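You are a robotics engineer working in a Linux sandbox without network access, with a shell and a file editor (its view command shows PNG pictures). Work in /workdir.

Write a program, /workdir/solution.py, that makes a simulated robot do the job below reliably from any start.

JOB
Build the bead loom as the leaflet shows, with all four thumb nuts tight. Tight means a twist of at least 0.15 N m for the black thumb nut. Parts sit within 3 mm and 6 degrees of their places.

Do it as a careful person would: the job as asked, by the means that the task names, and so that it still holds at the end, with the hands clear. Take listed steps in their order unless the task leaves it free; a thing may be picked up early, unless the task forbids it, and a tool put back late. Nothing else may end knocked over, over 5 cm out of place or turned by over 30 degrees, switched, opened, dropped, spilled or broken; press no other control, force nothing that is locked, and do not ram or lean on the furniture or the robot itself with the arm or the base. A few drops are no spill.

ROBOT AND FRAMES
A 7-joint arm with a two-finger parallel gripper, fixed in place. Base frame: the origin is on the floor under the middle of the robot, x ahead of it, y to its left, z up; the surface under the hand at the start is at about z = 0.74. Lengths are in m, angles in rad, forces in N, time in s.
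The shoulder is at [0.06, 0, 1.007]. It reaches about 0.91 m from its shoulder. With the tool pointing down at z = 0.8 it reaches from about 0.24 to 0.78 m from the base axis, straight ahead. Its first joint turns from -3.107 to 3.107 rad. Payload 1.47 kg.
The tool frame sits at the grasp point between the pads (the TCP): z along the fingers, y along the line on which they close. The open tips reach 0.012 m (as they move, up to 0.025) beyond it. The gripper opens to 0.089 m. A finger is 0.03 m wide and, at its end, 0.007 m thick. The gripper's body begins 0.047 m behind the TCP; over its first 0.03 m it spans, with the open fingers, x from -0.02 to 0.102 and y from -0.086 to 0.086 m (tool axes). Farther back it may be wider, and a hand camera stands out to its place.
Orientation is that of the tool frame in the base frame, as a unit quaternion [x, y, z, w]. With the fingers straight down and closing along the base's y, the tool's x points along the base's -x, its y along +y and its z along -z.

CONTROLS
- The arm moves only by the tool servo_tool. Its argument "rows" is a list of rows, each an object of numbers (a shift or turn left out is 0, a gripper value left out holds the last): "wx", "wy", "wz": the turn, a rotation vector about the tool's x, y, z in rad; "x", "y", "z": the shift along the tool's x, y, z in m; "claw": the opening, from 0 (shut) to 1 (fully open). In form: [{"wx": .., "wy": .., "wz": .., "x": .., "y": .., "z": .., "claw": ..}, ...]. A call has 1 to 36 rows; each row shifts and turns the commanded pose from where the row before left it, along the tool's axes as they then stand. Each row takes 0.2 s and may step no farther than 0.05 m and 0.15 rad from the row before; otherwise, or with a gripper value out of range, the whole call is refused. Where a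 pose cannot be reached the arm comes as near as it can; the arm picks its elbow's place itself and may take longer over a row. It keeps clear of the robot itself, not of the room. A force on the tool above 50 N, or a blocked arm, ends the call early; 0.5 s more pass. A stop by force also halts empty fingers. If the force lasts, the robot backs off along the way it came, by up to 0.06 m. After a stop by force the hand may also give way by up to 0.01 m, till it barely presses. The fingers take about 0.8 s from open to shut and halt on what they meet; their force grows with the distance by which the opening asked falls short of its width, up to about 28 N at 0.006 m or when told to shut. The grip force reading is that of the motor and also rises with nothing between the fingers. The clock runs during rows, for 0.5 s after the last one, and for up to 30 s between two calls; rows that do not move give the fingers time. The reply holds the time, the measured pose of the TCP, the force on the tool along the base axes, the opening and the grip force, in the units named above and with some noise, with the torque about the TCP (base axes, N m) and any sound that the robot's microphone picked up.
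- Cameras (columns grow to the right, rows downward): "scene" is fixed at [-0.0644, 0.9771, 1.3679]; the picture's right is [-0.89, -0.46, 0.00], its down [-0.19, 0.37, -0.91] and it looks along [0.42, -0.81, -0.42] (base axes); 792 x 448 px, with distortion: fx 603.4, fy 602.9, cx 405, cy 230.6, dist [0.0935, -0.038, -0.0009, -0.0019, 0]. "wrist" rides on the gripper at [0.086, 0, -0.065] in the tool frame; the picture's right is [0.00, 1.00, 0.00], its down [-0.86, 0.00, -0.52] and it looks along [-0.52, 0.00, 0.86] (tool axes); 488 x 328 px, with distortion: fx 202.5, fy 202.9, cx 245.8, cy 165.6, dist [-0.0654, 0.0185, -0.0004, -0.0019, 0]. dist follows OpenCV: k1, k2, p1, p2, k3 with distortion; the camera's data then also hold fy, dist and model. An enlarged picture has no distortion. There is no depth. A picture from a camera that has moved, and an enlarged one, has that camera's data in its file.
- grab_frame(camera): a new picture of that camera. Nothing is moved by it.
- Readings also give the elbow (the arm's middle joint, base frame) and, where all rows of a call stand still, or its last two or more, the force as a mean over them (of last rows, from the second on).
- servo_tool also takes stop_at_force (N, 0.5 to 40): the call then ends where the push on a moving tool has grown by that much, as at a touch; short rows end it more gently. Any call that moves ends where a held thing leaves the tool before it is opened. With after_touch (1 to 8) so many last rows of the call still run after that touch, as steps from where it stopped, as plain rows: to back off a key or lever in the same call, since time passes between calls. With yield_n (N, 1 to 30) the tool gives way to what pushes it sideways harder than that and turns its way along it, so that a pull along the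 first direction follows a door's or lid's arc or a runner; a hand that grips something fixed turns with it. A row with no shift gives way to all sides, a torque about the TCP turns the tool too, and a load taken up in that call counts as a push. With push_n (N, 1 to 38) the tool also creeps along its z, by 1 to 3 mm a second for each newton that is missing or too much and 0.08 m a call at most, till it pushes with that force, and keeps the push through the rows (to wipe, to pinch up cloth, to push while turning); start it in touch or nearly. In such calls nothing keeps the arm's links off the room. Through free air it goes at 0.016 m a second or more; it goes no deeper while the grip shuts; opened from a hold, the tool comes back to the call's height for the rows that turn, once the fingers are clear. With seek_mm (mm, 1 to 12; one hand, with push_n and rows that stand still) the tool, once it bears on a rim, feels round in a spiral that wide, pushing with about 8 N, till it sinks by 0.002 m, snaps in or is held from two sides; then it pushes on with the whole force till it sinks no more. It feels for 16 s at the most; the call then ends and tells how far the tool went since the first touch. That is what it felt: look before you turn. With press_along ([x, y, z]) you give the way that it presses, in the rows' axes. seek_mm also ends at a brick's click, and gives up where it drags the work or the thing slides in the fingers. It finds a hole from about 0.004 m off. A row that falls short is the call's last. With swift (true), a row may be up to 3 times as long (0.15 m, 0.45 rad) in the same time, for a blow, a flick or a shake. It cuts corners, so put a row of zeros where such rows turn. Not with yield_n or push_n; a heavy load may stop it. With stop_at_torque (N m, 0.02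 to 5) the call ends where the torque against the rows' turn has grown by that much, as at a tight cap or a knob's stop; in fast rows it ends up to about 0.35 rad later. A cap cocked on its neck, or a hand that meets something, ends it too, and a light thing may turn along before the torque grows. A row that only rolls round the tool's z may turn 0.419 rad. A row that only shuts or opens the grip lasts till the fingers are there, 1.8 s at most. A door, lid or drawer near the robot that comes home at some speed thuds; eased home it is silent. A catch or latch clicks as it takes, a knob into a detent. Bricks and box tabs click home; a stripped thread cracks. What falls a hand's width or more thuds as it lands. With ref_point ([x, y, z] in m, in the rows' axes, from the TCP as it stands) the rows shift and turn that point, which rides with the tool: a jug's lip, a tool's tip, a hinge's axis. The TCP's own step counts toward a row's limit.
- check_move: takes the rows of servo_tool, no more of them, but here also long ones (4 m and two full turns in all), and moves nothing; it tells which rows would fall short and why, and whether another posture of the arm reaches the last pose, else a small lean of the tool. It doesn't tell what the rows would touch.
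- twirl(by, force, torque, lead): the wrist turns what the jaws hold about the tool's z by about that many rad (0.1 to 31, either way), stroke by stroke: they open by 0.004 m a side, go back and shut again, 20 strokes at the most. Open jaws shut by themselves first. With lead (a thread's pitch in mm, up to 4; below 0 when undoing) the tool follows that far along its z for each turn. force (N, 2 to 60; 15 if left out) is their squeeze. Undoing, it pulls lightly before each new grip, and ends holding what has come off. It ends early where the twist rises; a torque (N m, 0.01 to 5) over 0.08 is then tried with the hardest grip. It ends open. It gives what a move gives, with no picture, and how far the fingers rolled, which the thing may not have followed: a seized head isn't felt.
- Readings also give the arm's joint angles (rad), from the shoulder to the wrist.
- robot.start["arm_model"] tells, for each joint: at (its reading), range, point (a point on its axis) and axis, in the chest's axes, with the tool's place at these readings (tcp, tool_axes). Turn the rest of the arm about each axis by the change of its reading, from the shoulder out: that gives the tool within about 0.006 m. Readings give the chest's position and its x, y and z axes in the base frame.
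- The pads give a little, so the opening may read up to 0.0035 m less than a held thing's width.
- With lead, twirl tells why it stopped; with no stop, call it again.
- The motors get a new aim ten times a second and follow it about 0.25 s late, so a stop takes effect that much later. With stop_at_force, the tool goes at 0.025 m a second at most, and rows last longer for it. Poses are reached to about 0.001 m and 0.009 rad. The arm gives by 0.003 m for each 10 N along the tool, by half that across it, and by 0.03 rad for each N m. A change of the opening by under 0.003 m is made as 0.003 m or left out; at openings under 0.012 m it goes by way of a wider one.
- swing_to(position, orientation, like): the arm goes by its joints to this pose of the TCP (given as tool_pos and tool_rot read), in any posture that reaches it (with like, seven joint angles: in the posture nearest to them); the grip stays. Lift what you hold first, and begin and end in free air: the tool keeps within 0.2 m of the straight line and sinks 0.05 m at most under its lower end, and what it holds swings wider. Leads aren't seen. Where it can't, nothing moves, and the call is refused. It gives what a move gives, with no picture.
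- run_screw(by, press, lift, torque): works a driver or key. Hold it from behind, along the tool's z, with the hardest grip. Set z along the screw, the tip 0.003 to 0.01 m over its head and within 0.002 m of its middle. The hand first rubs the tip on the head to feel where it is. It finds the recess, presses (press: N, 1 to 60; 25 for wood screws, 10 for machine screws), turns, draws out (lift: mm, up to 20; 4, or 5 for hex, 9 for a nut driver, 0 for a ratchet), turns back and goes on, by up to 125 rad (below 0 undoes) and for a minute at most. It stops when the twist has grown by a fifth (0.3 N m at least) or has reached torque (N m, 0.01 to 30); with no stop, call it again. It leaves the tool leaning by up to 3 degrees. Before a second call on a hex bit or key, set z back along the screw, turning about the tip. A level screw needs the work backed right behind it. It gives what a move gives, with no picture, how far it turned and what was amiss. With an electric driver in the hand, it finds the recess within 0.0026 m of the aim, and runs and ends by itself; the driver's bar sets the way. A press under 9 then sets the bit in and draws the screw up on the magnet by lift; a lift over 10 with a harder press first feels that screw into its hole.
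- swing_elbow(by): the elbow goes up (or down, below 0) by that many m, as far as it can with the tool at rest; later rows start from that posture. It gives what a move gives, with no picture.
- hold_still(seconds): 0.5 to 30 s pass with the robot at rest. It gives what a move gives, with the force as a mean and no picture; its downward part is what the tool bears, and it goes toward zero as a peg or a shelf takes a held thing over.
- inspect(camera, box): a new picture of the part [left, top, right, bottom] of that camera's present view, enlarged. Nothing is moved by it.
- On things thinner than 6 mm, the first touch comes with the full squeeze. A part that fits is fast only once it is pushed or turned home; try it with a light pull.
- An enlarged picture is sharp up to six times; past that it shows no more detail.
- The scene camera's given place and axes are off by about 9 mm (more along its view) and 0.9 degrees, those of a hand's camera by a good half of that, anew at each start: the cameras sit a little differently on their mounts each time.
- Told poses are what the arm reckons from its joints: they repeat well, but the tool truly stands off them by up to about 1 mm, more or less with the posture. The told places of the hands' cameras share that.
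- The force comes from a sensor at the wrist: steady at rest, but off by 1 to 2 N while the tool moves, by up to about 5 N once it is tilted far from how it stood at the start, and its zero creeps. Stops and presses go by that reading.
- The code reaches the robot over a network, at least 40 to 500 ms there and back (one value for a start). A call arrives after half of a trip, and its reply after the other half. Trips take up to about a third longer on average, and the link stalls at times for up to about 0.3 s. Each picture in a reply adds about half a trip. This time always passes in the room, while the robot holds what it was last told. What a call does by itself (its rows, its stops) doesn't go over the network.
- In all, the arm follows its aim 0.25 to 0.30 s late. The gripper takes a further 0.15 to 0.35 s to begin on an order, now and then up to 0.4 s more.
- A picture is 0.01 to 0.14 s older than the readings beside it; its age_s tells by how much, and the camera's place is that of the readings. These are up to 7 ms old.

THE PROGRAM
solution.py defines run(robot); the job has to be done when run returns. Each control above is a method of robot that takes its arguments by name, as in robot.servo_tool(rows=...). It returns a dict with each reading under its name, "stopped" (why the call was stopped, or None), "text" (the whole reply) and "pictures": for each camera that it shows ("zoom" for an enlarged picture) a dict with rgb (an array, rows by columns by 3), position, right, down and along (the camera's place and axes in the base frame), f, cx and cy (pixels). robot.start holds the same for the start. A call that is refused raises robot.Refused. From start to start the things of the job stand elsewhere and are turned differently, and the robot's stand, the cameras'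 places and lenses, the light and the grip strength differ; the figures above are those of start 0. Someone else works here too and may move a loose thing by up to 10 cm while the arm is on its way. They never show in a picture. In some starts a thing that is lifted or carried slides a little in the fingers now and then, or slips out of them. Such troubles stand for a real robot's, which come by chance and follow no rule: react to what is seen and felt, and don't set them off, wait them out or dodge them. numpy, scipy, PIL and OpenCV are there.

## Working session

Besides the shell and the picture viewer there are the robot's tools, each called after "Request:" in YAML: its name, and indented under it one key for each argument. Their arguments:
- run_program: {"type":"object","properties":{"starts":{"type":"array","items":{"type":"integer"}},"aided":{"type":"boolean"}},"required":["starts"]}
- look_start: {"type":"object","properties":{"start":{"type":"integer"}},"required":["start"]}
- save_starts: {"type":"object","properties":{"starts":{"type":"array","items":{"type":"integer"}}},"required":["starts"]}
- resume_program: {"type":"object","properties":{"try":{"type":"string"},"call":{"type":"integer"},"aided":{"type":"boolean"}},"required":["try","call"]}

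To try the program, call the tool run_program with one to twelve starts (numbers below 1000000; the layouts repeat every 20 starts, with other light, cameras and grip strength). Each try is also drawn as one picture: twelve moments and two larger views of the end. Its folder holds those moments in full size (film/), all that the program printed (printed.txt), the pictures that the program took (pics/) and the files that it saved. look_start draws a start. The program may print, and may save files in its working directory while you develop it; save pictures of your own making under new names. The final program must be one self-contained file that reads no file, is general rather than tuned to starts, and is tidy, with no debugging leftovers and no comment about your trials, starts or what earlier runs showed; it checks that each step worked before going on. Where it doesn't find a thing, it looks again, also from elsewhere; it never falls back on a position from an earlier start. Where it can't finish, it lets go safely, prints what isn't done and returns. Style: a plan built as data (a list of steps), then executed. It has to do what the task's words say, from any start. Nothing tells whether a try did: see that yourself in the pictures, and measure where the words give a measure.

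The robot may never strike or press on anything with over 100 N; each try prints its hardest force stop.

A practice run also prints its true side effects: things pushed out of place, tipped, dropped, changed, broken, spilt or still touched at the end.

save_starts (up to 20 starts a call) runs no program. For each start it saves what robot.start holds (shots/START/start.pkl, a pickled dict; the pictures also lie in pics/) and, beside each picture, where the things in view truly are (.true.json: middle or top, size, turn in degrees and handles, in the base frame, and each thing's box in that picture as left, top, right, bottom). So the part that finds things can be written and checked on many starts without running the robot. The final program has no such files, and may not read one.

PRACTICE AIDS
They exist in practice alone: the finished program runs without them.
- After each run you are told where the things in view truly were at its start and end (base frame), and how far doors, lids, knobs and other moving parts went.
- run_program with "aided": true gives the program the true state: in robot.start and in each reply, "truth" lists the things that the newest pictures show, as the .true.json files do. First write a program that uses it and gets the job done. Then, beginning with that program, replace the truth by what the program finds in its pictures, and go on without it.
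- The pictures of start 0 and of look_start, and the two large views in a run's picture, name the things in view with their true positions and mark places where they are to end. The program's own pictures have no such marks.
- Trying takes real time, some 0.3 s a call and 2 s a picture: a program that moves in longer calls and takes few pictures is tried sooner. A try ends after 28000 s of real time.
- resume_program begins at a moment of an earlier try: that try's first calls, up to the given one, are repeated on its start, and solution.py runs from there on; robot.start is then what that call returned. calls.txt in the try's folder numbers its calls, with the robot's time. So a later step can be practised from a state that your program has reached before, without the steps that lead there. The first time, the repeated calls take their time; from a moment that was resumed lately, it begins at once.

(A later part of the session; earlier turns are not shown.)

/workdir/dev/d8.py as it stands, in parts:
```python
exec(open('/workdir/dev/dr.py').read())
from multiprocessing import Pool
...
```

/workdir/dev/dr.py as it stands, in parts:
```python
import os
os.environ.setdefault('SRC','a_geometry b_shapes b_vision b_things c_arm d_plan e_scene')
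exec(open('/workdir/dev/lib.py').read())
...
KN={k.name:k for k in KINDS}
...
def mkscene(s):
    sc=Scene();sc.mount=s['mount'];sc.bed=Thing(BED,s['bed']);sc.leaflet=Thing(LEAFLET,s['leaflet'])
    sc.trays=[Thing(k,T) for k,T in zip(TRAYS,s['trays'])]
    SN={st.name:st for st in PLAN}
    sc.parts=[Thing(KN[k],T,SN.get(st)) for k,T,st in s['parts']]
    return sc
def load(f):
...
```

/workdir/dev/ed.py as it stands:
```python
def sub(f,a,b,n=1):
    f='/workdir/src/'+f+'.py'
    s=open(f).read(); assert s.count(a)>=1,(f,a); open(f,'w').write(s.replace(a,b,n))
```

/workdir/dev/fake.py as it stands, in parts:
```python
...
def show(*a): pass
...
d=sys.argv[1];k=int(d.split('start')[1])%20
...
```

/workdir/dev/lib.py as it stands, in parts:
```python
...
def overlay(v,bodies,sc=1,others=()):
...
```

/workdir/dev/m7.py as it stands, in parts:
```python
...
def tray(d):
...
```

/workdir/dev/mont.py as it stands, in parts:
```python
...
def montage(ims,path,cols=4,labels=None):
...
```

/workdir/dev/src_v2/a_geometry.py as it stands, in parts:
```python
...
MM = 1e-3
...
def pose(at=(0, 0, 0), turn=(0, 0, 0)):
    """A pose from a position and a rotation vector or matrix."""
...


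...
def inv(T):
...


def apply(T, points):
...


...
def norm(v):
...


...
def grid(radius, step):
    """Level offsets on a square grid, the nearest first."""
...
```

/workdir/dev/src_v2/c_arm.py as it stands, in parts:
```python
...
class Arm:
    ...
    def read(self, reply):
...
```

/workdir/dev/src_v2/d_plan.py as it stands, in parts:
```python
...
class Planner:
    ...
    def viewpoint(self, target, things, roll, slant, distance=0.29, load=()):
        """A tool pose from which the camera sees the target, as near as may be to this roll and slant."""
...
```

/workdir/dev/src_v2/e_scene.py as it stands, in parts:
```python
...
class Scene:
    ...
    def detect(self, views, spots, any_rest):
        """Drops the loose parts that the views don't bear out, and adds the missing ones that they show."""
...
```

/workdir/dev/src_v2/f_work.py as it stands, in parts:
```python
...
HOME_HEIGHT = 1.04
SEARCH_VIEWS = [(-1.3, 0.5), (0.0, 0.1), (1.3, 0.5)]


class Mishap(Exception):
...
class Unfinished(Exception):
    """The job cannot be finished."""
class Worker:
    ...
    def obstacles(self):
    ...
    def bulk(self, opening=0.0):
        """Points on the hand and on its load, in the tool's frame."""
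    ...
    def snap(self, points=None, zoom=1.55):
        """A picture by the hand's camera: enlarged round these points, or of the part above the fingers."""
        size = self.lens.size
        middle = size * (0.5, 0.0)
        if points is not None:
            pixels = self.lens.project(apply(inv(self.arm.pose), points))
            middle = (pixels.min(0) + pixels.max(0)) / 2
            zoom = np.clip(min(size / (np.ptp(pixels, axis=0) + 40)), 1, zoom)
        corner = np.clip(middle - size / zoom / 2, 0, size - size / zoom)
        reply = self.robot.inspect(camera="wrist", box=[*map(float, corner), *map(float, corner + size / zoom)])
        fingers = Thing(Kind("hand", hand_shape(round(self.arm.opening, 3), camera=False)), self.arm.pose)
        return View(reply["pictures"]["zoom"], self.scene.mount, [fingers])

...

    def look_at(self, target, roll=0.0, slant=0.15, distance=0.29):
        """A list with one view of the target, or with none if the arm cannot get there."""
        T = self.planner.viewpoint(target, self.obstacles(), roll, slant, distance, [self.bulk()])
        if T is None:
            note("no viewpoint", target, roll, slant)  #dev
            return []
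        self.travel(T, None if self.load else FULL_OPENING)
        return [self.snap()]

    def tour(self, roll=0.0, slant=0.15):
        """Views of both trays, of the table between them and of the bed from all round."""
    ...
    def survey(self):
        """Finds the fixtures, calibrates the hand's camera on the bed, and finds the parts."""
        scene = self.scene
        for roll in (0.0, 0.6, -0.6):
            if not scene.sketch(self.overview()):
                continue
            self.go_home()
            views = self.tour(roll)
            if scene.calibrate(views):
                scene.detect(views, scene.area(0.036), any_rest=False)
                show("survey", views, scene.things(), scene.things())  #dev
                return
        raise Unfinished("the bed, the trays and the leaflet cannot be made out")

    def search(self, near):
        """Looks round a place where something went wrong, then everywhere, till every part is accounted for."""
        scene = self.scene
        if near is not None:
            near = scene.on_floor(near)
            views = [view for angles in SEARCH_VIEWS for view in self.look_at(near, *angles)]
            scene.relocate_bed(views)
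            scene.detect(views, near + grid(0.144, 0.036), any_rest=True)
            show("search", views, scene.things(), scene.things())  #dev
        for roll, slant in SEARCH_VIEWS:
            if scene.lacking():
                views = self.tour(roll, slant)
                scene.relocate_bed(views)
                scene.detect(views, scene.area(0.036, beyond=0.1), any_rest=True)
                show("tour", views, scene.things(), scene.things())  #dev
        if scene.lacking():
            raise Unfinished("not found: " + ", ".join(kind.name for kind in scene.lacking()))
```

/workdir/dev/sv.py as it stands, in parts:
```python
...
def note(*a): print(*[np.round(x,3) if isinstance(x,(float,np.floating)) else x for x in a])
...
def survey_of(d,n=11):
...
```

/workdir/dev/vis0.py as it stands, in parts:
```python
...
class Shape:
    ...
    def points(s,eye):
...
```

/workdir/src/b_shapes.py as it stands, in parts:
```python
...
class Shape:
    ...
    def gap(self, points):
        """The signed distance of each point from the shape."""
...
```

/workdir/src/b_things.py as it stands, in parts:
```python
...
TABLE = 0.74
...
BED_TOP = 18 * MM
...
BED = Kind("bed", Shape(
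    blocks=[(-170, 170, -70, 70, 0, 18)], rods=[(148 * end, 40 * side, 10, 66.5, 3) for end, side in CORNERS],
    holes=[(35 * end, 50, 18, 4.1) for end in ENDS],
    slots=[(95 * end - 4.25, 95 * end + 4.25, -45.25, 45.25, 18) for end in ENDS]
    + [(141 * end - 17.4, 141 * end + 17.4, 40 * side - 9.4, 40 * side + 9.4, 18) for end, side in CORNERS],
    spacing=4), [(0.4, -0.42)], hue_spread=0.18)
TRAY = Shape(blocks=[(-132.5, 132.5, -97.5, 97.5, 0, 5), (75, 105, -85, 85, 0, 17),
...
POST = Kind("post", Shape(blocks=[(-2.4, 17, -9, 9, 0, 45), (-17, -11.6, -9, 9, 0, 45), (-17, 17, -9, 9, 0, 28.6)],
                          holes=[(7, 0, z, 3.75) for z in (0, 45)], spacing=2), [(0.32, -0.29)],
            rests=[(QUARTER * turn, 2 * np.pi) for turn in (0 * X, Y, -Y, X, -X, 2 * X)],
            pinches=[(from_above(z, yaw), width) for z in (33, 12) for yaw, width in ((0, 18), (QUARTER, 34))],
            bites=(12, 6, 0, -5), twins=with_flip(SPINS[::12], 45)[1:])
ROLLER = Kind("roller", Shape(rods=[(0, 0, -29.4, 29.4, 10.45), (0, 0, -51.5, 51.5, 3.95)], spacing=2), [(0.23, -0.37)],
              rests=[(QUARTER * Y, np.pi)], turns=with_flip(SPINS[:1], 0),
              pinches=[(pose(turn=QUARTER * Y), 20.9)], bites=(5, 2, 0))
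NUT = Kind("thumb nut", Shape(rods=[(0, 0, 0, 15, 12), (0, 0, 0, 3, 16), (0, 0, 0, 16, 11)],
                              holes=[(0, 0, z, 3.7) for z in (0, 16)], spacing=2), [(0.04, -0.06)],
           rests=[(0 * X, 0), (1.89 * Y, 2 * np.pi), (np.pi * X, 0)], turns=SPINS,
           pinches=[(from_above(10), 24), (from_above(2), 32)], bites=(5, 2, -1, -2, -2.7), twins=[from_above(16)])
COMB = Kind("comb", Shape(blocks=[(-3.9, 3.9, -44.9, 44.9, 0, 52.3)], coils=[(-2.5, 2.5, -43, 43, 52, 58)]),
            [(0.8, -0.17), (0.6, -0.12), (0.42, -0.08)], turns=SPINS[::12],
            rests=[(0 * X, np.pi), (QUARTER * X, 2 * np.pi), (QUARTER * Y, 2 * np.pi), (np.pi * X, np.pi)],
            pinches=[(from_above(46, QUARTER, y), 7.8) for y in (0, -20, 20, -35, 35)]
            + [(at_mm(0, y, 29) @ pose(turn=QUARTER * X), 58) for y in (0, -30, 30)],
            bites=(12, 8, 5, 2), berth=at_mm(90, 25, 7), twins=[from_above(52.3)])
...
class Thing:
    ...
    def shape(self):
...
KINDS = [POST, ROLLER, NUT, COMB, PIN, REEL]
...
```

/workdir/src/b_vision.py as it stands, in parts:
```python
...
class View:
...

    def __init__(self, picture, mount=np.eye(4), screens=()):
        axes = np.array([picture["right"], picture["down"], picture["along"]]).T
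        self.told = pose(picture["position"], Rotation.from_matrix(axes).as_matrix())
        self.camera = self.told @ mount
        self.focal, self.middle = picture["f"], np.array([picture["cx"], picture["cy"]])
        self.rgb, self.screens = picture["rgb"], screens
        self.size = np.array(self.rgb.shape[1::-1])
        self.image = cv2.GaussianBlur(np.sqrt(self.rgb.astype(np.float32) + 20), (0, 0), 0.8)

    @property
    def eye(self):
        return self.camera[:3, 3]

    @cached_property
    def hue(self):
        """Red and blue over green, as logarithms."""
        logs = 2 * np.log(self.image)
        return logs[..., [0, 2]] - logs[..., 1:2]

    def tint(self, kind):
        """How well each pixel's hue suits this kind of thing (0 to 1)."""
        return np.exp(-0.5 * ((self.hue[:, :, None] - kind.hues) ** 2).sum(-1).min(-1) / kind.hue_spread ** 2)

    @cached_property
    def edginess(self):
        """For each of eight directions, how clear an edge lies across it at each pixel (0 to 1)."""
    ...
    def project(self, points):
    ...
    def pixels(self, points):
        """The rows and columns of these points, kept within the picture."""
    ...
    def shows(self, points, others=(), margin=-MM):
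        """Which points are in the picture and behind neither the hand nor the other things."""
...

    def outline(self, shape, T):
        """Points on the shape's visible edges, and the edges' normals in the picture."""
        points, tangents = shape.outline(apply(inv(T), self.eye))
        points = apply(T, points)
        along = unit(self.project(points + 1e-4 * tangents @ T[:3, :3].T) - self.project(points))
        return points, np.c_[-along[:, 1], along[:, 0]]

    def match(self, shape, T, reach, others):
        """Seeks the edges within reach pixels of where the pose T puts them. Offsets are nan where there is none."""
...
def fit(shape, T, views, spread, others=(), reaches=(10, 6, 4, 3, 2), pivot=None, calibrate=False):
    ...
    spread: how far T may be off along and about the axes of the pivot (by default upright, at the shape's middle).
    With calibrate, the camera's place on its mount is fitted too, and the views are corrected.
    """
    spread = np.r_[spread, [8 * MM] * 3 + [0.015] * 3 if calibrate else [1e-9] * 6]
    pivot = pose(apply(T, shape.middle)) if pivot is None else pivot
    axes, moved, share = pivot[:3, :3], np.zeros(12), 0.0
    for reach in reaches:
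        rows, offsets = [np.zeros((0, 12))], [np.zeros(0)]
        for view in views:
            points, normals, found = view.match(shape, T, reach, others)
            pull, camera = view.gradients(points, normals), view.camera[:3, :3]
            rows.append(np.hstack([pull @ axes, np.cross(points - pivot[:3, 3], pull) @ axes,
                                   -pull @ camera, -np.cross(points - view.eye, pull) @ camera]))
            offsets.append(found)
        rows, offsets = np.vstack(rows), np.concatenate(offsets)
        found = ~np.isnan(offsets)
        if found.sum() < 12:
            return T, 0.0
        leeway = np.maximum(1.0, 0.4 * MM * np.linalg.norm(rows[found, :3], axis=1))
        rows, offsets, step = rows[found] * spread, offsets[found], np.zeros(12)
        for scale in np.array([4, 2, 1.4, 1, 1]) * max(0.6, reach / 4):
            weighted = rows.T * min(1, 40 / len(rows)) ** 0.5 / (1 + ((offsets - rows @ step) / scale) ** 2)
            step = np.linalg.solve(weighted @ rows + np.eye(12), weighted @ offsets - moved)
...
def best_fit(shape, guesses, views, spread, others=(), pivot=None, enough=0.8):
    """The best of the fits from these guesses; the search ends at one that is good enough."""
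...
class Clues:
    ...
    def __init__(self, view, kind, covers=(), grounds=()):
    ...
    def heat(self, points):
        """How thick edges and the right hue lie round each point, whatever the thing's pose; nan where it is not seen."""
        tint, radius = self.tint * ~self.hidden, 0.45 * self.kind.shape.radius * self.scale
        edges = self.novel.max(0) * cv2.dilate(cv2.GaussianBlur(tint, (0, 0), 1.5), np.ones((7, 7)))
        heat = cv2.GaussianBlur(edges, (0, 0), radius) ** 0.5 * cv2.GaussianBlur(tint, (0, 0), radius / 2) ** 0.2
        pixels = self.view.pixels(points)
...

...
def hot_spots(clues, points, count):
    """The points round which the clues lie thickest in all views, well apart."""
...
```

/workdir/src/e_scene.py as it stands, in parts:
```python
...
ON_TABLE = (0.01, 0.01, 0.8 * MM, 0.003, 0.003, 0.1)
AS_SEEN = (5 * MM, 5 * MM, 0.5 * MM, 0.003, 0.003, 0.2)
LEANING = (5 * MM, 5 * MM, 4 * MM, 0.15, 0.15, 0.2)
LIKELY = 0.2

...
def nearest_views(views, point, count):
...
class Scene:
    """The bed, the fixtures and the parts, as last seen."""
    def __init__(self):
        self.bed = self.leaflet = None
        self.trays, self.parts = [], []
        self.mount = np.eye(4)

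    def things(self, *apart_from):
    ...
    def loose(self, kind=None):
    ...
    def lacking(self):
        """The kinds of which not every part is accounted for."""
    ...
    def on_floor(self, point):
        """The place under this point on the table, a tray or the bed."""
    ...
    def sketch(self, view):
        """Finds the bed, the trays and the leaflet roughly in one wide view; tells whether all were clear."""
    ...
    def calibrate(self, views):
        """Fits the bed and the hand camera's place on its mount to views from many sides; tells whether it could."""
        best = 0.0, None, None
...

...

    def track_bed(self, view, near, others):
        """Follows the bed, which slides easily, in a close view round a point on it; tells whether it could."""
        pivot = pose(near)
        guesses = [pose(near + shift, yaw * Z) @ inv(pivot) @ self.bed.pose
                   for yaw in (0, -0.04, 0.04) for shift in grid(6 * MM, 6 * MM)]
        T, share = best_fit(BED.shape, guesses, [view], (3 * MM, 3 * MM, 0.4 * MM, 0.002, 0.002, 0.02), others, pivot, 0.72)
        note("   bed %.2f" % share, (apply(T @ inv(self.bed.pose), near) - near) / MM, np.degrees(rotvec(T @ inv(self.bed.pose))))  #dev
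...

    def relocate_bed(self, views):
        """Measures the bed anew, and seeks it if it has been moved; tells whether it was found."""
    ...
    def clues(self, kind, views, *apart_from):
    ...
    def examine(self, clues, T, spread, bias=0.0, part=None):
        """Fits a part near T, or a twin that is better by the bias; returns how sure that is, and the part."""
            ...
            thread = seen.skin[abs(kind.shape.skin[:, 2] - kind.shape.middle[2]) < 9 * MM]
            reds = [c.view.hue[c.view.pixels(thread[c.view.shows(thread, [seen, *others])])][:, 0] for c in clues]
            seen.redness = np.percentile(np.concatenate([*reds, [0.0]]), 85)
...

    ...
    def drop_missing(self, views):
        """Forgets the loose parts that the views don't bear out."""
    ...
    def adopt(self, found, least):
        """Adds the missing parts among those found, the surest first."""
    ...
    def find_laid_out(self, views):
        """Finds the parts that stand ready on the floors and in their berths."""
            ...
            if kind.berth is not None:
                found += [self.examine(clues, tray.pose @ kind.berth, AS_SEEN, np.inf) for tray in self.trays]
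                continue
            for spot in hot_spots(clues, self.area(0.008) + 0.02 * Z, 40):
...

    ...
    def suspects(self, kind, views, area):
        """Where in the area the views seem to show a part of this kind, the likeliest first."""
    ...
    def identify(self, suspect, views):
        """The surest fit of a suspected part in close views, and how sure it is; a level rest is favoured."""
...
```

View /workdir/pics/c.png

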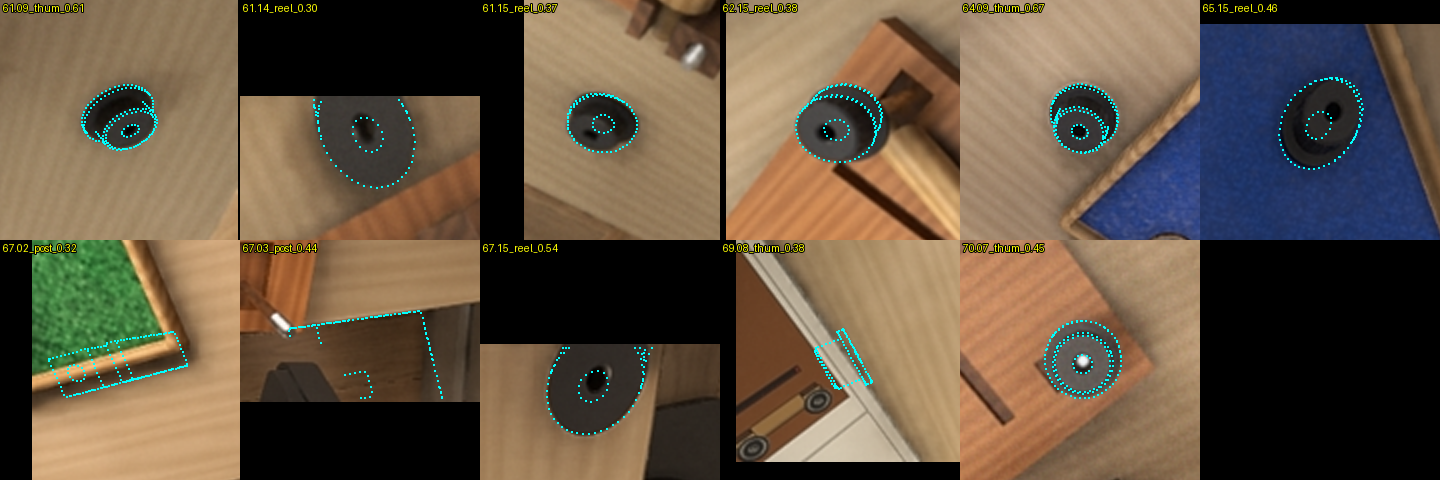

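```bash
cd /workdir; cat > /tmp/e.py <<'E'
exec(open('/workdir/dev/ed.py').read())
sub('e_scene','LIKELY = 0.2','LIKELY = 0.18')
s=open('/workdir/src/f_work.py').read()
s=s.replace('''SEARCH_VIEWS = [(-1.3, 0.5), (0.0, 0.1), (1.3, 0.5)]
''','''SEARCH_VIEWS = [(-1.3, 0.5), (0.0, 0.1), (1.3, 0.5)]
CLOSE_VIEWS = [(1.4, 0.6), (0.0, 0.4), (-1.4, 0.6)]
''')
s=s.replace('''    def look_at(self, target, roll=0.0, slant=0.15, distance=0.29):
        """A list with one view of the target, or with none if the arm cannot get there."""
        T = self.planner.viewpoint(target, self.obstacles(), roll, slant, distance, [self.bulk()])
''','''    def look_at(self, target, roll, slant, radius=None):
        """A list with a wide view of the target, or a close one of this radius; empty if the arm cannot get there."""
        T = self.planner.viewpoint(target, self.obstacles(), roll, slant, 0.22 if radius else 0.29, [self.bulk()])
''')
s=s.replace('''        return [self.snap()]
''','''        return [self.snap(target + radius * np.vstack([np.eye(3), -np.eye(3)]), 2.6) if radius else self.snap()]

    def look_round(self, target, angles=SEARCH_VIEWS, radius=None):
        return [view for roll, slant in angles for view in self.look_at(target, roll, slant, radius)]
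''')
s=s.replace("scene.detect(views, scene.area(0.036), any_rest=False)","scene.find_laid_out(views)")
a=s.index('    def search(self')
s=s[:a]+'''    def sweeps(self, near):
        """Sets of wide views with the area that they cover: round a place, if one is given, then everywhere."""
        area = self.scene.area(0.008, beyond=0.1)
        if near is not None:
            yield self.look_round(self.scene.on_floor(near)), area[np.linalg.norm((area - near)[:, :2], axis=1) < 0.22]
        for angles in SEARCH_VIEWS:
            yield self.tour(*angles), area

    def check_suspects(self, kind, views, area, checked):
        """Looks closely at the places where the views seem to show a missing part, save those already checked."""
        scene = self.scene
        for score, suspect in scene.suspects(kind, views, area)[:6]:
            new = all(part.kind is not kind or norm(part.middle - suspect.middle) > 0.015 for _, part in checked)
            if new and score > LIKELY / 2 and kind in scene.lacking():
                close = self.look_round(suspect.middle, CLOSE_VIEWS, 1.2 * kind.shape.radius)
                close += nearest_views(views, suspect.middle, 3 - len(close))
                scene.track_bed(close, scene.on_floor(suspect.middle))
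                checked.append(scene.identify(suspect, close))
                note("  suspect", kind.name, score, suspect.middle / MM, checked[-1][0])  #dev
                show("close", close, [checked[-1][1]], scene.things())  #dev
                scene.adopt(checked[-1:], LIKELY)

    def search(self, near=None):
        """Looks round a place where something went wrong, and on till every part is accounted for."""
        scene, checked = self.scene, []
        for views, area in self.sweeps(near) if near is not None or scene.lacking() else ():
            scene.relocate_bed(views)
            scene.drop_missing(views)
            for kind in scene.lacking():
                self.check_suspects(kind, views, area, checked)
            show("search", views, scene.things(), scene.things())  #dev
            if not scene.lacking():
                return
        scene.adopt(checked, LIKELY / 2)
        if scene.lacking():
            raise Unfinished("not found: " + ", ".join(kind.name for kind in scene.lacking()))
'''
open('/workdir/src/f_work.py','w').write(s)
sub('e_scene','''    def track_bed(self, view, near, others):
        """Follows the bed, which slides easily, in a close view round a point on it; tells whether it could."""
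        pivot = pose(near)
''','''    def track_bed(self, views, near):
        """Follows the bed, which slides easily, in close views round a point on it; tells whether it could."""
        if BED.shape.gap(apply(inv(self.bed.pose), [near]))[0] > 0.02 + near[2] - TABLE:
            return False
        pivot = pose(near)
''')
sub('e_scene','''best_fit(BED.shape, guesses, [view], (3 * MM, 3 * MM, 0.4 * MM, 0.002, 0.002, 0.02), others, pivot, 0.72)''','''best_fit(BED.shape, guesses, views, NUDGED, self.parts, pivot, 0.72)''')
sub('e_scene','''AS_SEEN = ''','''NUDGED = (3 * MM, 3 * MM, 0.4 * MM, 0.002, 0.002, 0.02)
AS_SEEN = ''')
E
python /tmp/e.py; cat dev/fake.py; cat > dev/d9.py <<'E'
exec(open('/workdir/dev/sv.py').read())
from multiprocessing import Pool
import re,io,contextlib
def one(d):
    o,V=survey_of(d);sc=Scene();buf=io.StringIO();t0=time.time()
    with contextlib.redirect_stdout(buf):
        ok=sc.sketch(o);ok2=sc.calibrate(V);t1=time.time();sc.find_laid_out(V)
    old=[]
    for l in open(d+'/log.txt'):
        if l.startswith('==') or l.startswith('  move') or 'seen' in l: break
        m=re.match(r'\s*adopt (.*?) ([\d.]+) \[(.*?)\]',l)
        if m: old.append((m[1],np.array(m[3].split(),float)*MM))
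    miss=[(k,p) for k,p in old if not any(q.kind.name==k and norm(q.middle-p)<.003 for q in sc.parts)]
    L=buf.getvalue().split('\n');mins={}
    for l in L:
        m=re.match(r'\s*adopt (.*?) ([\d.]+) ',l)
        if m: mins[m[1][:4]]=min(mins.get(m[1][:4],9),round(float(m[2]),2))
    print(d[-2:],ok,ok2,len(V),len(sc.parts),len(old),[l for l in L if l.startswith('sketch')][0][7:],[l[5:10] for l in L if l.startswith('tray')],*[mins.get(k.name[:4]) for k in KINDS],'MISS' if miss else '',miss or '','%.0f+%.0fs'%(t1-t0,time.time()-t1),flush=True)
    pickle.dump(dict(mount=sc.mount,bed=sc.bed.pose,leaflet=sc.leaflet.pose,trays=[t.pose for t in sc.trays],parts=[(p.kind.name,p.pose,None) for p in sc.parts]),open(d+'/state.pkl','wb'))
D=[d for a in sys.argv[1:] for d in sorted(glob.glob('/workdir/runs/'+a))]
with Pool(2) as p: p.map(one,D,1)
E
export OMP_NUM_THREADS=1 OPENBLAS_NUM_THREADS=1; time python dev/d9.py '013*' '014*' 2>&1 | sort
```

```text
# dry run of the job's logic on recorded survey pictures, with an ideal arm
exec(open('/workdir/dev/sv.py').read())
for _f in ('f_work','g_job'): exec(compile(open(f'/workdir/src/{_f}.py').read(),_f,'exec'))
def show(*a): pass
import pickle
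class R:
    class Refused(Exception): pass
    def __init__(s,k): s.start=pickle.load(open(f'/workdir/shots/{k}/start.pkl','rb'))
d=sys.argv[1];k=int(d.split('start')[1])%20
cache_f=f'/tmp/scene_{k}.pkl'
j=Job(R(k));s=j.scene
o,V=survey_of(d);s.sketch(o);s.calibrate(V);s.detect(V,s.area(.036),False)
print(s.lacking())
for step in PLAN:
    t=time.time();part,m,final=j.choose(step);t=time.time()-t
    a,b=m.pick.pose@m.grip.pose,m.place.pose@m.grip.pose
    print(step.name,final,'%.1f %.1f %.1f'%(m.grip.cost,m.pick.cost,m.place.cost),m.grip.width,round(m.pick.opening,3),round(m.place.opening,3),j.arm.polar(a)[1:],j.arm.polar(b)[1:],'%.1fs'%t)
    part.pose,part.step=m.place.pose,step
40 True True 11 15 16 [0.54  0.423 0.477 0.701] ['0.701', '0.737'] 0.55 0.58 0.57 0.25 0.26 0.43 MISS [('roller', array([ 0.486, -0.4  ,  0.755]))] 15+11s
41 True True 11 13 16 [0.472 0.625 0.675 0.72 ] ['0.708', '0.691'] 0.38 None 0.63 0.25 0.2 0.67 MISS [('roller', array([0.173, 0.583, 0.755])), ('roller', array([0.617, 0.113, 0.755])), ('post', array([0.571, 0.071, 0.768])), ('post', array([0.109, 0.577, 0.767])), ('post', array([ 0.681, -0.002,  0.767]))] 17+11s
42 True True 11 16 16 [0.55  0.433 0.483 0.625] ['0.799', '0.674'] 0.52 0.52 0.62 0.26 0.21 0.77   15+15s
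43 True True 11 16 16 [0.496 0.375 0.507 0.83 ] ['0.731', '0.79 '] 0.59 0.49 0.67 0.23 0.29 0.62   14+13s
44 True True 11 15 15 [0.575 0.432 0.496 0.719] ['0.733', '0.695'] 0.54 0.49 0.58 0.22 0.31 0.59 MISS [('pin', array([0.711, 0.145, 0.773]))] 15+12s
45 True True 11 14 16 [0.462 0.43  0.541 0.723] ['0.755', '0.626'] 0.51 0.18 0.59 0.2 0.35 0.65 MISS [('roller', array([0.724, 0.069, 0.756])), ('pin', array([0.844, 0.061, 0.774])), ('comb', array([0.333, 0.591, 0.776]))] 15+12s
46 True True 11 15 16 [0.527 0.619 0.618 0.831] ['0.746', '0.8 0'] 0.57 0.58 0.58 0.21 0.23 0.73 MISS [('comb', array([0.695, 0.151, 0.775]))] 15+11s
47 True True 11 16 16 [0.479 0.384 0.479 0.678] ['0.672', '0.757'] 0.47 0.52 0.58 0.23 0.22 0.4   16+12s
48 True True 11 16 16 [0.585 0.49  0.506 0.711] ['0.787', '0.765'] 0.46 0.58 0.54 0.29 0.24 0.49 MISS [('post', array([0.605, 0.027, 0.767]))] 15+14s
49 True True 11 9 16 [0.485 0.593 0.626 0.67 ] ['0.775', '0.772'] None None 0.53 0.21 0.21 0.67 MISS [('comb', array([0.303, 0.692, 0.776])), ('roller', array([0.705, 0.175, 0.756])), ('roller', array([0.244, 0.654, 0.756])), ('post', array([0.244, 0.569, 0.768])), ('post', array([0.173, 0.639, 0.768])), ('post', array([0.575, 0.202, 0.763])), ('post', array([0.693, 0.018, 0.768]))] 15+11s
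50 True True 11 15 16 [0.466 0.477 0.493 0.65 ] ['0.728', '0.568'] 0.48 0.41 0.42 0.21 0.33 0.59 MISS [('roller', array([ 0.485, -0.418,  0.755])), ('pin', array([ 0.54 , -0.525,  0.774]))] 18+13s
51 True True 11 16 16 [0.471 0.464 0.483 0.778] ['0.67 ', '0.781'] 0.41 0.24 0.55 0.39 0.24 0.54 MISS [('roller', array([0.487, 0.255, 0.755]))] 17+14s
52 True True 10 16 16 [0.504 0.529 0.512 0.737] ['0.782', '0.786'] 0.62 0.43 0.61 0.34 0.21 0.58   17+16s
53 True True 10 15 16 [0.488 0.575 0.566 0.833] ['0.747', '0.788'] 0.62 0.53 0.66 0.2 0.33 0.63 MISS [('reel', array([0.811, 0.071, 0.755])), ('comb', array([0.784, 0.197, 0.776])), ('pin', array([0.841, 0.136, 0.774]))] 16+13s
54 True True 11 15 15 [0.434 0.506 0.476 0.753] ['0.702', '0.764'] 0.5 0.45 0.51 0.33 0.34 0.72 MISS [('reel', array([0.68 , 0.076, 0.755]))] 15+12s
55 True True 10 15 16 [0.528 0.386 0.349 0.736] ['0.589', '0.737'] 0.54 0.33 0.57 0.33 0.26 0.58 MISS [('roller', array([0.492, 0.325, 0.755])), ('pin', array([ 0.544, -0.402,  0.774]))] 16+13s
56 True True 10 14 16 [0.454 0.569 0.517 0.726] ['0.794', '0.7 0'] 0.59 0.57 0.66 0.25 0.29 0.69 MISS [('roller', array([0.477, 0.202, 0.755])), ('pin', array([ 0.545, -0.552,  0.774]))] 19+15s
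57 True True 10 15 16 [0.622 0.394 0.428 0.76 ] ['0.738', '0.655'] 0.48 0.43 0.57 0.27 0.37 0.75 MISS [('roller', array([ 0.47 , -0.391,  0.755])), ('pin', array([ 0.529, -0.496,  0.774]))] 17+13s
58 True True 10 16 16 [0.528 0.442 0.409 0.79 ] ['0.68 ', '0.737'] 0.52 0.57 0.58 0.22 0.28 0.78 MISS [('comb', array([0.235, 0.689, 0.776]))] 15+14s
59 True True 10 15 16 [0.463 0.552 0.62  0.75 ] ['0.801', '0.714'] 0.45 0.52 0.58 0.26 0.35 0.62 MISS [('comb', array([0.309, 0.55 , 0.775])), ('pin', array([0.8  , 0.014, 0.774]))] 16+12s
real	4m49.915s
user	9m28.533s
sys	0m4.555s
```

```bash
cd /workdir; cat > dev/d10.py <<'E'
exec(open('/workdir/dev/sv.py').read())
exec(open('/workdir/dev/dr.py').read().split("DROPS=")[1].split('\n',1)[1])
d=glob.glob('/workdir/runs/01[34]_start'+sys.argv[1])[0];o,V=survey_of(d);sc=mkscene(pickle.load(open(d+'/state.pkl','rb')));sc.parts=[]
for v in V: v.camera=v.told@sc.mount
kind=KN[sys.argv[2]];cl=sc.clues(kind,V);sp=np.array(hot_spots(cl,sc.area(.008)+.02*Z,40))
ims=[]
for c in cl[:3]+cl[-3:]:
    im=c.view.rgb.copy()
    for i,u in enumerate(c.view.project(sp)): cv2.putText(im,str(i),tuple(u.astype(int).clip(-99,999).tolist()),0,.4,(255,255,0))
    ims.append(im)
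for c in cl[:3]: ims.append((np.dstack([c.novel.max(0),c.tint,c.tint*0])*255).astype(np.uint8))
montage(ims,'/workdir/pics/c.png',3)
E
python dev/d10.py 49 post
```

```text
(no output)
```

View /workdir/pics/c.png

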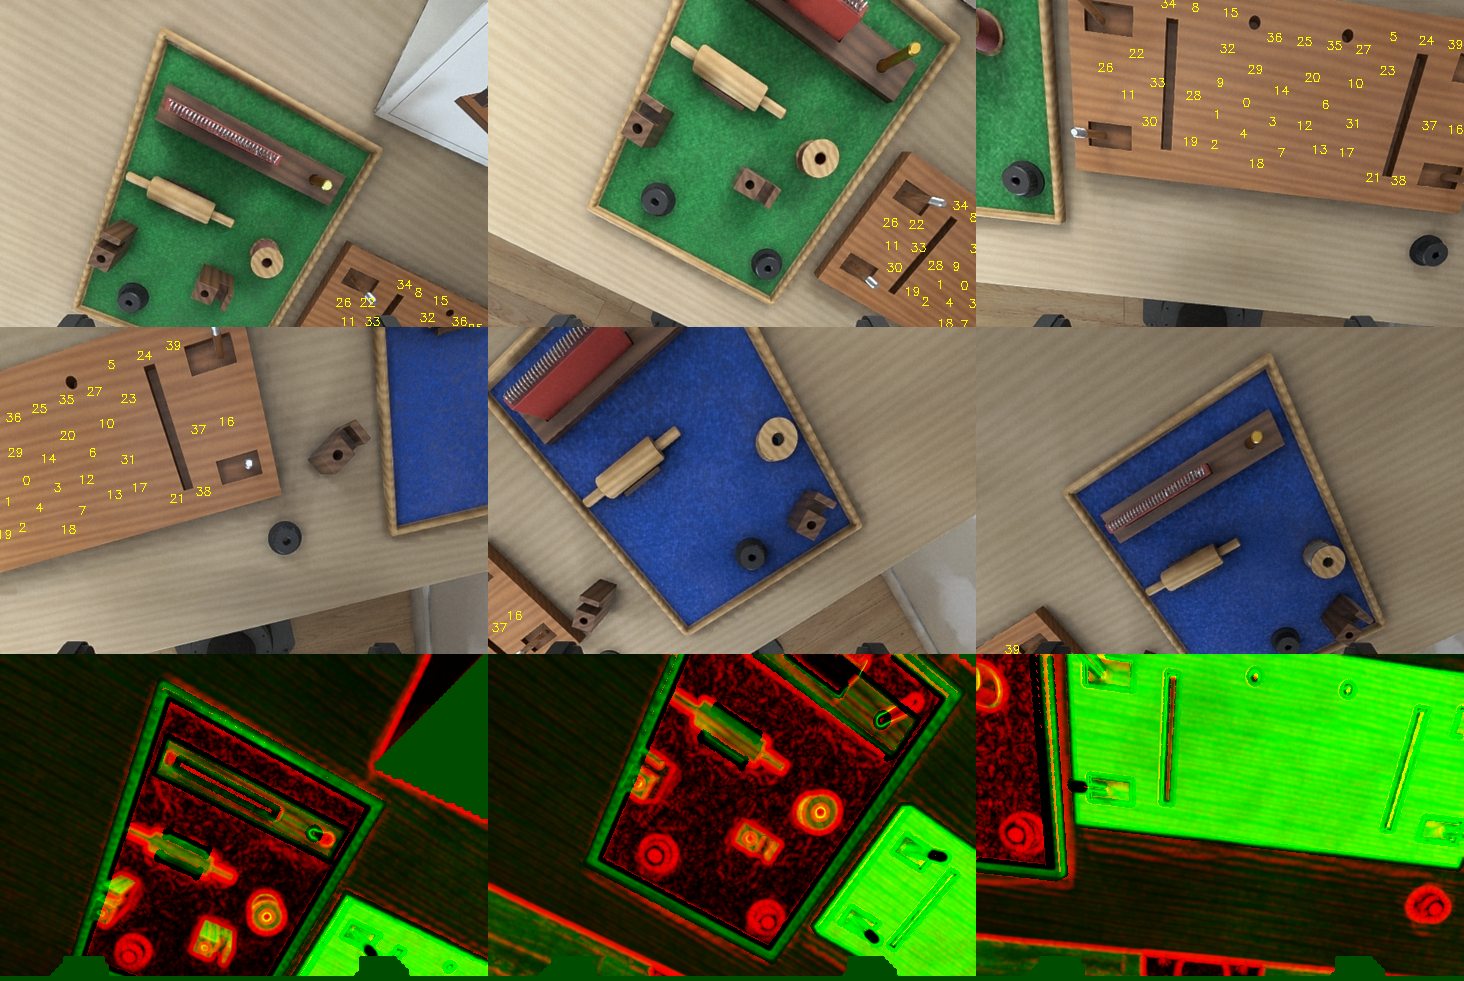

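```bash
cd /workdir; cat > dev/d11.py <<'E'
exec(open('/workdir/dev/sv.py').read())
exec(open('/workdir/dev/dr.py').read().split("DROPS=")[1].split('\n',1)[1])
for d in sorted(glob.glob('/workdir/runs/01[34]_start*')):
    o,V=survey_of(d);sc=mkscene(pickle.load(open(d+'/state.pkl','rb')))
    for v in V: v.camera=v.told@sc.mount
    P=apply(sc.bed.pose,grid(.06,.01)+.018*Z)
    H=[np.median(v.hue[v.pixels(P[v.shows(P)])],0) for v in V if v.shows(P).sum()>60];B=[np.median(v.rgb[v.pixels(P[v.shows(P)])].mean(1)) for v in V if v.shows(P).sum()>60]
    out=[]
    for k in (POST,ROLLER,NUT):
        h=[v.hue[v.pixels(apply(p.pose,k.shape.core))] for p in sc.parts if p.kind is k for v in nearest_views(V,p.middle,2)]
        out.append(np.round(np.median(np.vstack(h),0),2) if h else None)
    print(d[-2:],np.round(np.median(H,0),2),np.round(np.std(H,0),2),int(np.median(B)),*out)
E
python dev/d11.py
```

```text
40 [ 0.33 -0.34] [0.02 0.04] 134 [ 0.27 -0.23] [ 0.2  -0.34] [ 0.03 -0.04]
41 [ 0.28 -0.32] [0.02 0.04] 146 [ 0.21 -0.22] None [-0.01 -0.02]
42 [ 0.39 -0.4 ] [0.02 0.03] 102 [ 0.31 -0.28] [ 0.24 -0.39] [ 0.05 -0.06]
43 [ 0.39 -0.36] [0.01 0.02] 94 [ 0.31 -0.24] [ 0.23 -0.35] [ 0.07 -0.06]
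44 [ 0.35 -0.37] [0.02 0.04] 133 [ 0.28 -0.26] [ 0.25 -0.4 ] [ 0.06 -0.08]
45 [ 0.33 -0.34] [0.02 0.04] 148 [ 0.27 -0.22] [ 0.2  -0.32] [ 0.04 -0.04]
46 [ 0.33 -0.34] [0.02 0.03] 114 [ 0.24 -0.2 ] [ 0.21 -0.35] [ 0.01 -0.02]
47 [ 0.35 -0.32] [0.02 0.03] 115 [ 0.26 -0.2 ] [ 0.2  -0.31] [ 0.03 -0.  ]
48 [ 0.34 -0.34] [0.02 0.04] 134 [ 0.27 -0.23] [ 0.23 -0.36] [ 0.06 -0.05]
49 [ 0.28 -0.27] [0.01 0.03] 113 None None [-0.03  0.04]
50 [ 0.37 -0.36] [0.02 0.03] 121 [ 0.29 -0.23] [ 0.23 -0.34] [ 0.04 -0.03]
51 [ 0.35 -0.35] [0.02 0.04] 154 [ 0.28 -0.25] [ 0.22 -0.36] [ 0.05 -0.05]
52 [ 0.39 -0.4 ] [0.02 0.04] 110 [ 0.31 -0.28] [ 0.25 -0.4 ] [ 0.06 -0.07]
53 [ 0.36 -0.36] [0.02 0.04] 133 [ 0.28 -0.21] [ 0.21 -0.35] [ 0.05 -0.05]
54 [ 0.36 -0.35] [0.02 0.04] 123 [ 0.28 -0.22] [ 0.25 -0.38] [ 0.07 -0.06]
55 [ 0.39 -0.39] [0.02 0.03] 119 [ 0.31 -0.27] [ 0.25 -0.38] [ 0.07 -0.05]
56 [ 0.38 -0.4 ] [0.02 0.04] 119 [ 0.29 -0.25] [ 0.24 -0.39] [ 0.06 -0.07]
57 [ 0.36 -0.35] [0.02 0.03] 137 [ 0.28 -0.24] [ 0.23 -0.37] [ 0.05 -0.05]
58 [ 0.37 -0.38] [0.02 0.03] 116 [ 0.28 -0.26] [ 0.23 -0.39] [ 0.04 -0.07]
59 [ 0.38 -0.37] [0.01 0.03] 104 [ 0.3  -0.25] [ 0.27 -0.41] [ 0.07 -0.07]
```

```bash
cd /workdir; cat > /tmp/e.py <<'E'
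exec(open('/workdir/dev/ed.py').read())
sub('b_vision','def __init__(self, picture, mount=np.eye(4), screens=()):','def __init__(self, picture, mount=np.eye(4), cast=0.0, screens=()):')
sub('b_vision','self.rgb, self.screens = picture["rgb"], screens','self.rgb, self.cast, self.screens = picture["rgb"], cast, screens')
sub('b_vision','''    @cached_property
    def hue(self):
        """Red and blue over green, as logarithms."""
        logs = 2 * np.log(self.image)
        return logs[..., [0, 2]] - logs[..., 1:2]''','''    @property
    def hue(self):
        """Red and blue over green, as logarithms, less the camera's colour cast."""
        logs = 2 * np.log(self.image)
        return logs[..., [0, 2]] - logs[..., 1:2] - self.cast''')
sub('b_vision','edges = self.novel.max(0) * cv2','edges = self.novel.max(0) ** 3 * cv2')
sub('b_things','[(0.4, -0.42)], hue_spread=0.18','[(0.38, -0.38)], hue_spread=0.2')
sub('b_things','[(0.32, -0.29)]','[(0.3, -0.26)]')
sub('b_things','[(0.23, -0.37)]','[(0.24, -0.38)]')
sub('b_things','[(0.04, -0.06)]','[(0.05, -0.06)]')
sub('e_scene','self.mount = np.eye(4)','self.mount, self.cast = np.eye(4), 0.0')
sub('e_scene','''        for view in views:
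            view.camera = view.told @ self.mount
        holes''','''        for view in views:
            view.camera = view.told @ self.mount
        top = apply(T, grid(0.06, 0.01) + BED_TOP * Z)
        self.cast = np.median(np.vstack([view.hues_at(top) for view in views]), axis=0) - BED.hues[0]
        for view in views:
            view.cast = self.cast
        holes''')
sub('b_vision','''    def outline(self, shape, T):''','''    def hues_at(self, points, others=()):
        return self.hue[self.pixels(points[self.shows(points, others)])]

    def outline(self, shape, T):''')
sub('e_scene','[c.view.hue[c.view.pixels(thread[c.view.shows(thread, [seen, *others])])][:, 0] for c in clues]','[clue.view.hues_at(thread, [seen, *others])[:, 0] for clue in clues]')
sub('e_scene','''"""Fits the bed and the hand camera's place on its mount to views from many sides; tells whether it could."""''','''"""Fits the bed, and the hand camera's place and colour cast, to views from many sides; tells whether it could."""''')
sub('f_work','self.scene.mount, [fingers])','self.scene.mount, self.scene.cast, [fingers])')
sub('e_scene','''                found += [self.examine(clues, tray.pose @ kind.berth, AS_SEEN, np.inf) for tray in self.trays]
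''','''                berths = [self.examine(clues, tray.pose @ kind.berth, AS_SEEN, np.inf) for tray in self.trays]
                found += [(score + LIKELY / 2, part) for score, part in berths]
''')
s=open('/workdir/dev/d9.py').read()
s=s.replace("dict(mount=sc.mount,","dict(cast=sc.cast,mount=sc.mount,").replace("'MISS' if miss else '',miss or ''","'MISS' if miss else '',[(k,np.round(min([norm(q.middle-p)/MM for q in sc.parts if q.kind.name==k]+[999]),1)) for k,p in miss] or ''")
open('/workdir/dev/d9.py','w').write(s)
s=open('/workdir/dev/dr.py').read()
s=s.replace("sc.mount=s['mount'];","sc.mount=s['mount'];sc.cast=s.get('cast',0.);")
open('/workdir/dev/dr.py','w').write(s)
E
python /tmp/e.py; export OMP_NUM_THREADS=1 OPENBLAS_NUM_THREADS=1; time python dev/d9.py '013*' '014*' 2>&1 | sort | sed 's/np.float64//g' | cut -c1-200
```

```text
40 True True 11 16 16 [0.545 0.423 0.477 0.701] ['0.701', '0.737'] 0.59 0.57 0.56 0.36 0.35 0.43   17+15s
41 True True 11 16 16 [0.486 0.625 0.675 0.72 ] ['0.711', '0.691'] 0.53 0.51 0.62 0.36 0.35 0.76   17+15s
42 True True 11 16 16 [0.545 0.433 0.483 0.625] ['0.799', '0.674'] 0.53 0.47 0.63 0.34 0.3 0.75   15+15s
43 True True 11 16 16 [0.513 0.375 0.507 0.83 ] ['0.731', '0.79 '] 0.63 0.47 0.68 0.32 0.39 0.62   15+15s
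44 True True 11 16 15 [0.565 0.432 0.496 0.719] ['0.733', '0.695'] 0.53 0.53 0.58 0.31 0.23 0.59   16+14s
45 True True 11 16 16 [0.494 0.43  0.541 0.723] ['0.754', '0.626'] 0.52 0.49 0.58 0.27 0.22 0.66 MISS [('comb', (4.3))] 17+16s
46 True True 11 16 16 [0.536 0.619 0.618 0.831] ['0.746', '0.8 0'] 0.61 0.6 0.59 0.24 0.33 0.73 MISS [('comb', (3.9))] 16+15s
47 True True 11 16 16 [0.485 0.384 0.479 0.678] ['0.672', '0.757'] 0.51 0.43 0.61 0.34 0.32 0.42   16+14s
48 True True 11 16 16 [0.578 0.49  0.506 0.711] ['0.785', '0.766'] 0.65 0.59 0.53 0.39 0.33 0.49   17+16s
49 True True 11 16 16 [0.51  0.593 0.626 0.67 ] ['0.773', '0.772'] 0.57 0.62 0.6 0.31 0.32 0.72   16+16s
50 True True 11 16 16 [0.471 0.477 0.493 0.65 ] ['0.728', '0.568'] 0.5 0.44 0.42 0.3 0.26 0.59   17+15s
51 True True 11 16 16 [0.486 0.464 0.483 0.778] ['0.67 ', '0.781'] 0.46 0.6 0.54 0.48 0.32 0.56   16+15s
52 True True 10 16 16 [0.492 0.529 0.512 0.737] ['0.782', '0.786'] 0.62 0.55 0.61 0.44 0.31 0.6   17+17s
53 True True 10 16 16 [0.478 0.575 0.566 0.833] ['0.747', '0.79 '] 0.64 0.57 0.66 0.29 0.25 0.65 MISS [('reel', (5.2)), ('comb', (3.3))] 16+16s
54 True True 11 15 15 [0.421 0.506 0.476 0.753] ['0.702', '0.764'] 0.52 0.45 0.52 0.42 0.42 0.73 MISS [('reel', (5.3))] 16+15s
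55 True True 10 16 16 [0.508 0.386 0.349 0.736] ['0.589', '0.737'] 0.53 0.32 0.58 0.41 0.27 0.59 MISS [('roller', (3.1))] 16+15s
56 True True 10 16 16 [0.442 0.569 0.517 0.726] ['0.794', '0.7 0'] 0.61 0.57 0.66 0.34 0.21 0.7   19+16s
57 True True 10 16 16 [0.62  0.394 0.428 0.76 ] ['0.738', '0.655'] 0.52 0.41 0.57 0.37 0.2 0.74 MISS [('roller', (3.8)), ('roller', (3.1))] 16+15s
58 True True 10 16 16 [0.523 0.442 0.409 0.79 ] ['0.68 ', '0.737'] 0.52 0.57 0.58 0.31 0.37 0.78 MISS [('comb', (4.1))] 15+16s
59 True True 10 16 16 [0.47  0.552 0.62  0.75 ] ['0.801', '0.714'] 0.47 0.53 0.59 0.35 0.25 0.62 MISS [('comb', (3.7))] 16+14s
real	5m17.727s
user	10m23.100s
sys	0m4.678s
```

```bash
cd /workdir; cat > dev/d12.py <<'E'
exec(open('/workdir/dev/sv.py').read())
exec(open('/workdir/dev/dr.py').read().split("DROPS=")[1].split('\n',1)[1])
E={}
def truths(k):
    T=[]
    for f in glob.glob(f'/workdir/shots/{k%20}/pics/*.true.json'):
        j=json.load(open(f));T+=j if isinstance(j,list) else j.get('things',[])
    return T
for d in sorted(glob.glob('/workdir/runs/01[34]_start*')):
    sc=mkscene(pickle.load(open(d+'/state.pkl','rb')));T=truths(int(d[-2:]))
    for p in sc.parts:
        t=min(T,key=lambda t:norm(np.array(t['centre'])-p.middle));e=(p.middle-t['centre'])/MM
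        if norm(e)<15:
            E.setdefault(p.kind.name,[]).append(e)
            if norm(e)>3.2: print(d[-2:],p.kind.name,np.round(e,1),np.round(p.middle,3))
for k,e in E.items(): print(k,len(e),np.mean(e,0),np.std(e,0))
ims=[]
for n in (45,46,58):
    d=glob.glob('/workdir/runs/01[34]_start%d'%n)[0];o,V=survey_of(d);sc=mkscene(pickle.load(open(d+'/state.pkl','rb')));T=truths(n)
    for v in V: v.camera=v.told@sc.mount
    p=max(sc.loose(COMB),key=lambda p:min(norm(np.array(t['centre'])-p.middle) for t in T))
    for v in nearest_views(V,p.middle,3):
        u=v.project(p.middle).astype(int);ims.append(np.pad(overlay(v,[p],3),((200,200),(200,200),(0,0)))[3*u[1]:3*u[1]+400,3*u[0]:3*u[0]+400])
montage(ims,'/workdir/pics/c.png',4)
E
python dev/d12.py
```

```text
45 roller [ 0.6 -1.3  3.4] [0.725 0.069 0.758]
45 comb [-2.5  2.5 -0.3] [0.336 0.587 0.776]
47 roller [-1.5  0.7  2.7] [0.687 0.038 0.758]
53 roller [ 0.5 -1.6  3. ] [0.722 0.158 0.758]
55 roller [-0.6 -1.1  3. ] [0.491 0.325 0.758]
57 roller [ 0.6 -0.6  3.7] [0.49  0.225 0.759]
59 comb [-2.7  2.7 -0.6] [0.307 0.553 0.775]
post 80 [-0.037 -0.112  0.09 ] [0.658 0.642 0.302]
reel 40 [-0.075 -0.082 -0.3  ] [0.72  0.63  0.311]
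thumb nut 60 [-0.105 -0.003 -0.473] [0.745 0.644 0.297]
roller 40 [ 0.056 -0.373  0.977] [0.828 0.693 1.201]
pin 39 [-0.102 -0.206 -0.061] [0.687 0.713 0.295]
comb 40 [-0.16   0.349 -0.482] [0.896 1.001 0.421]
```

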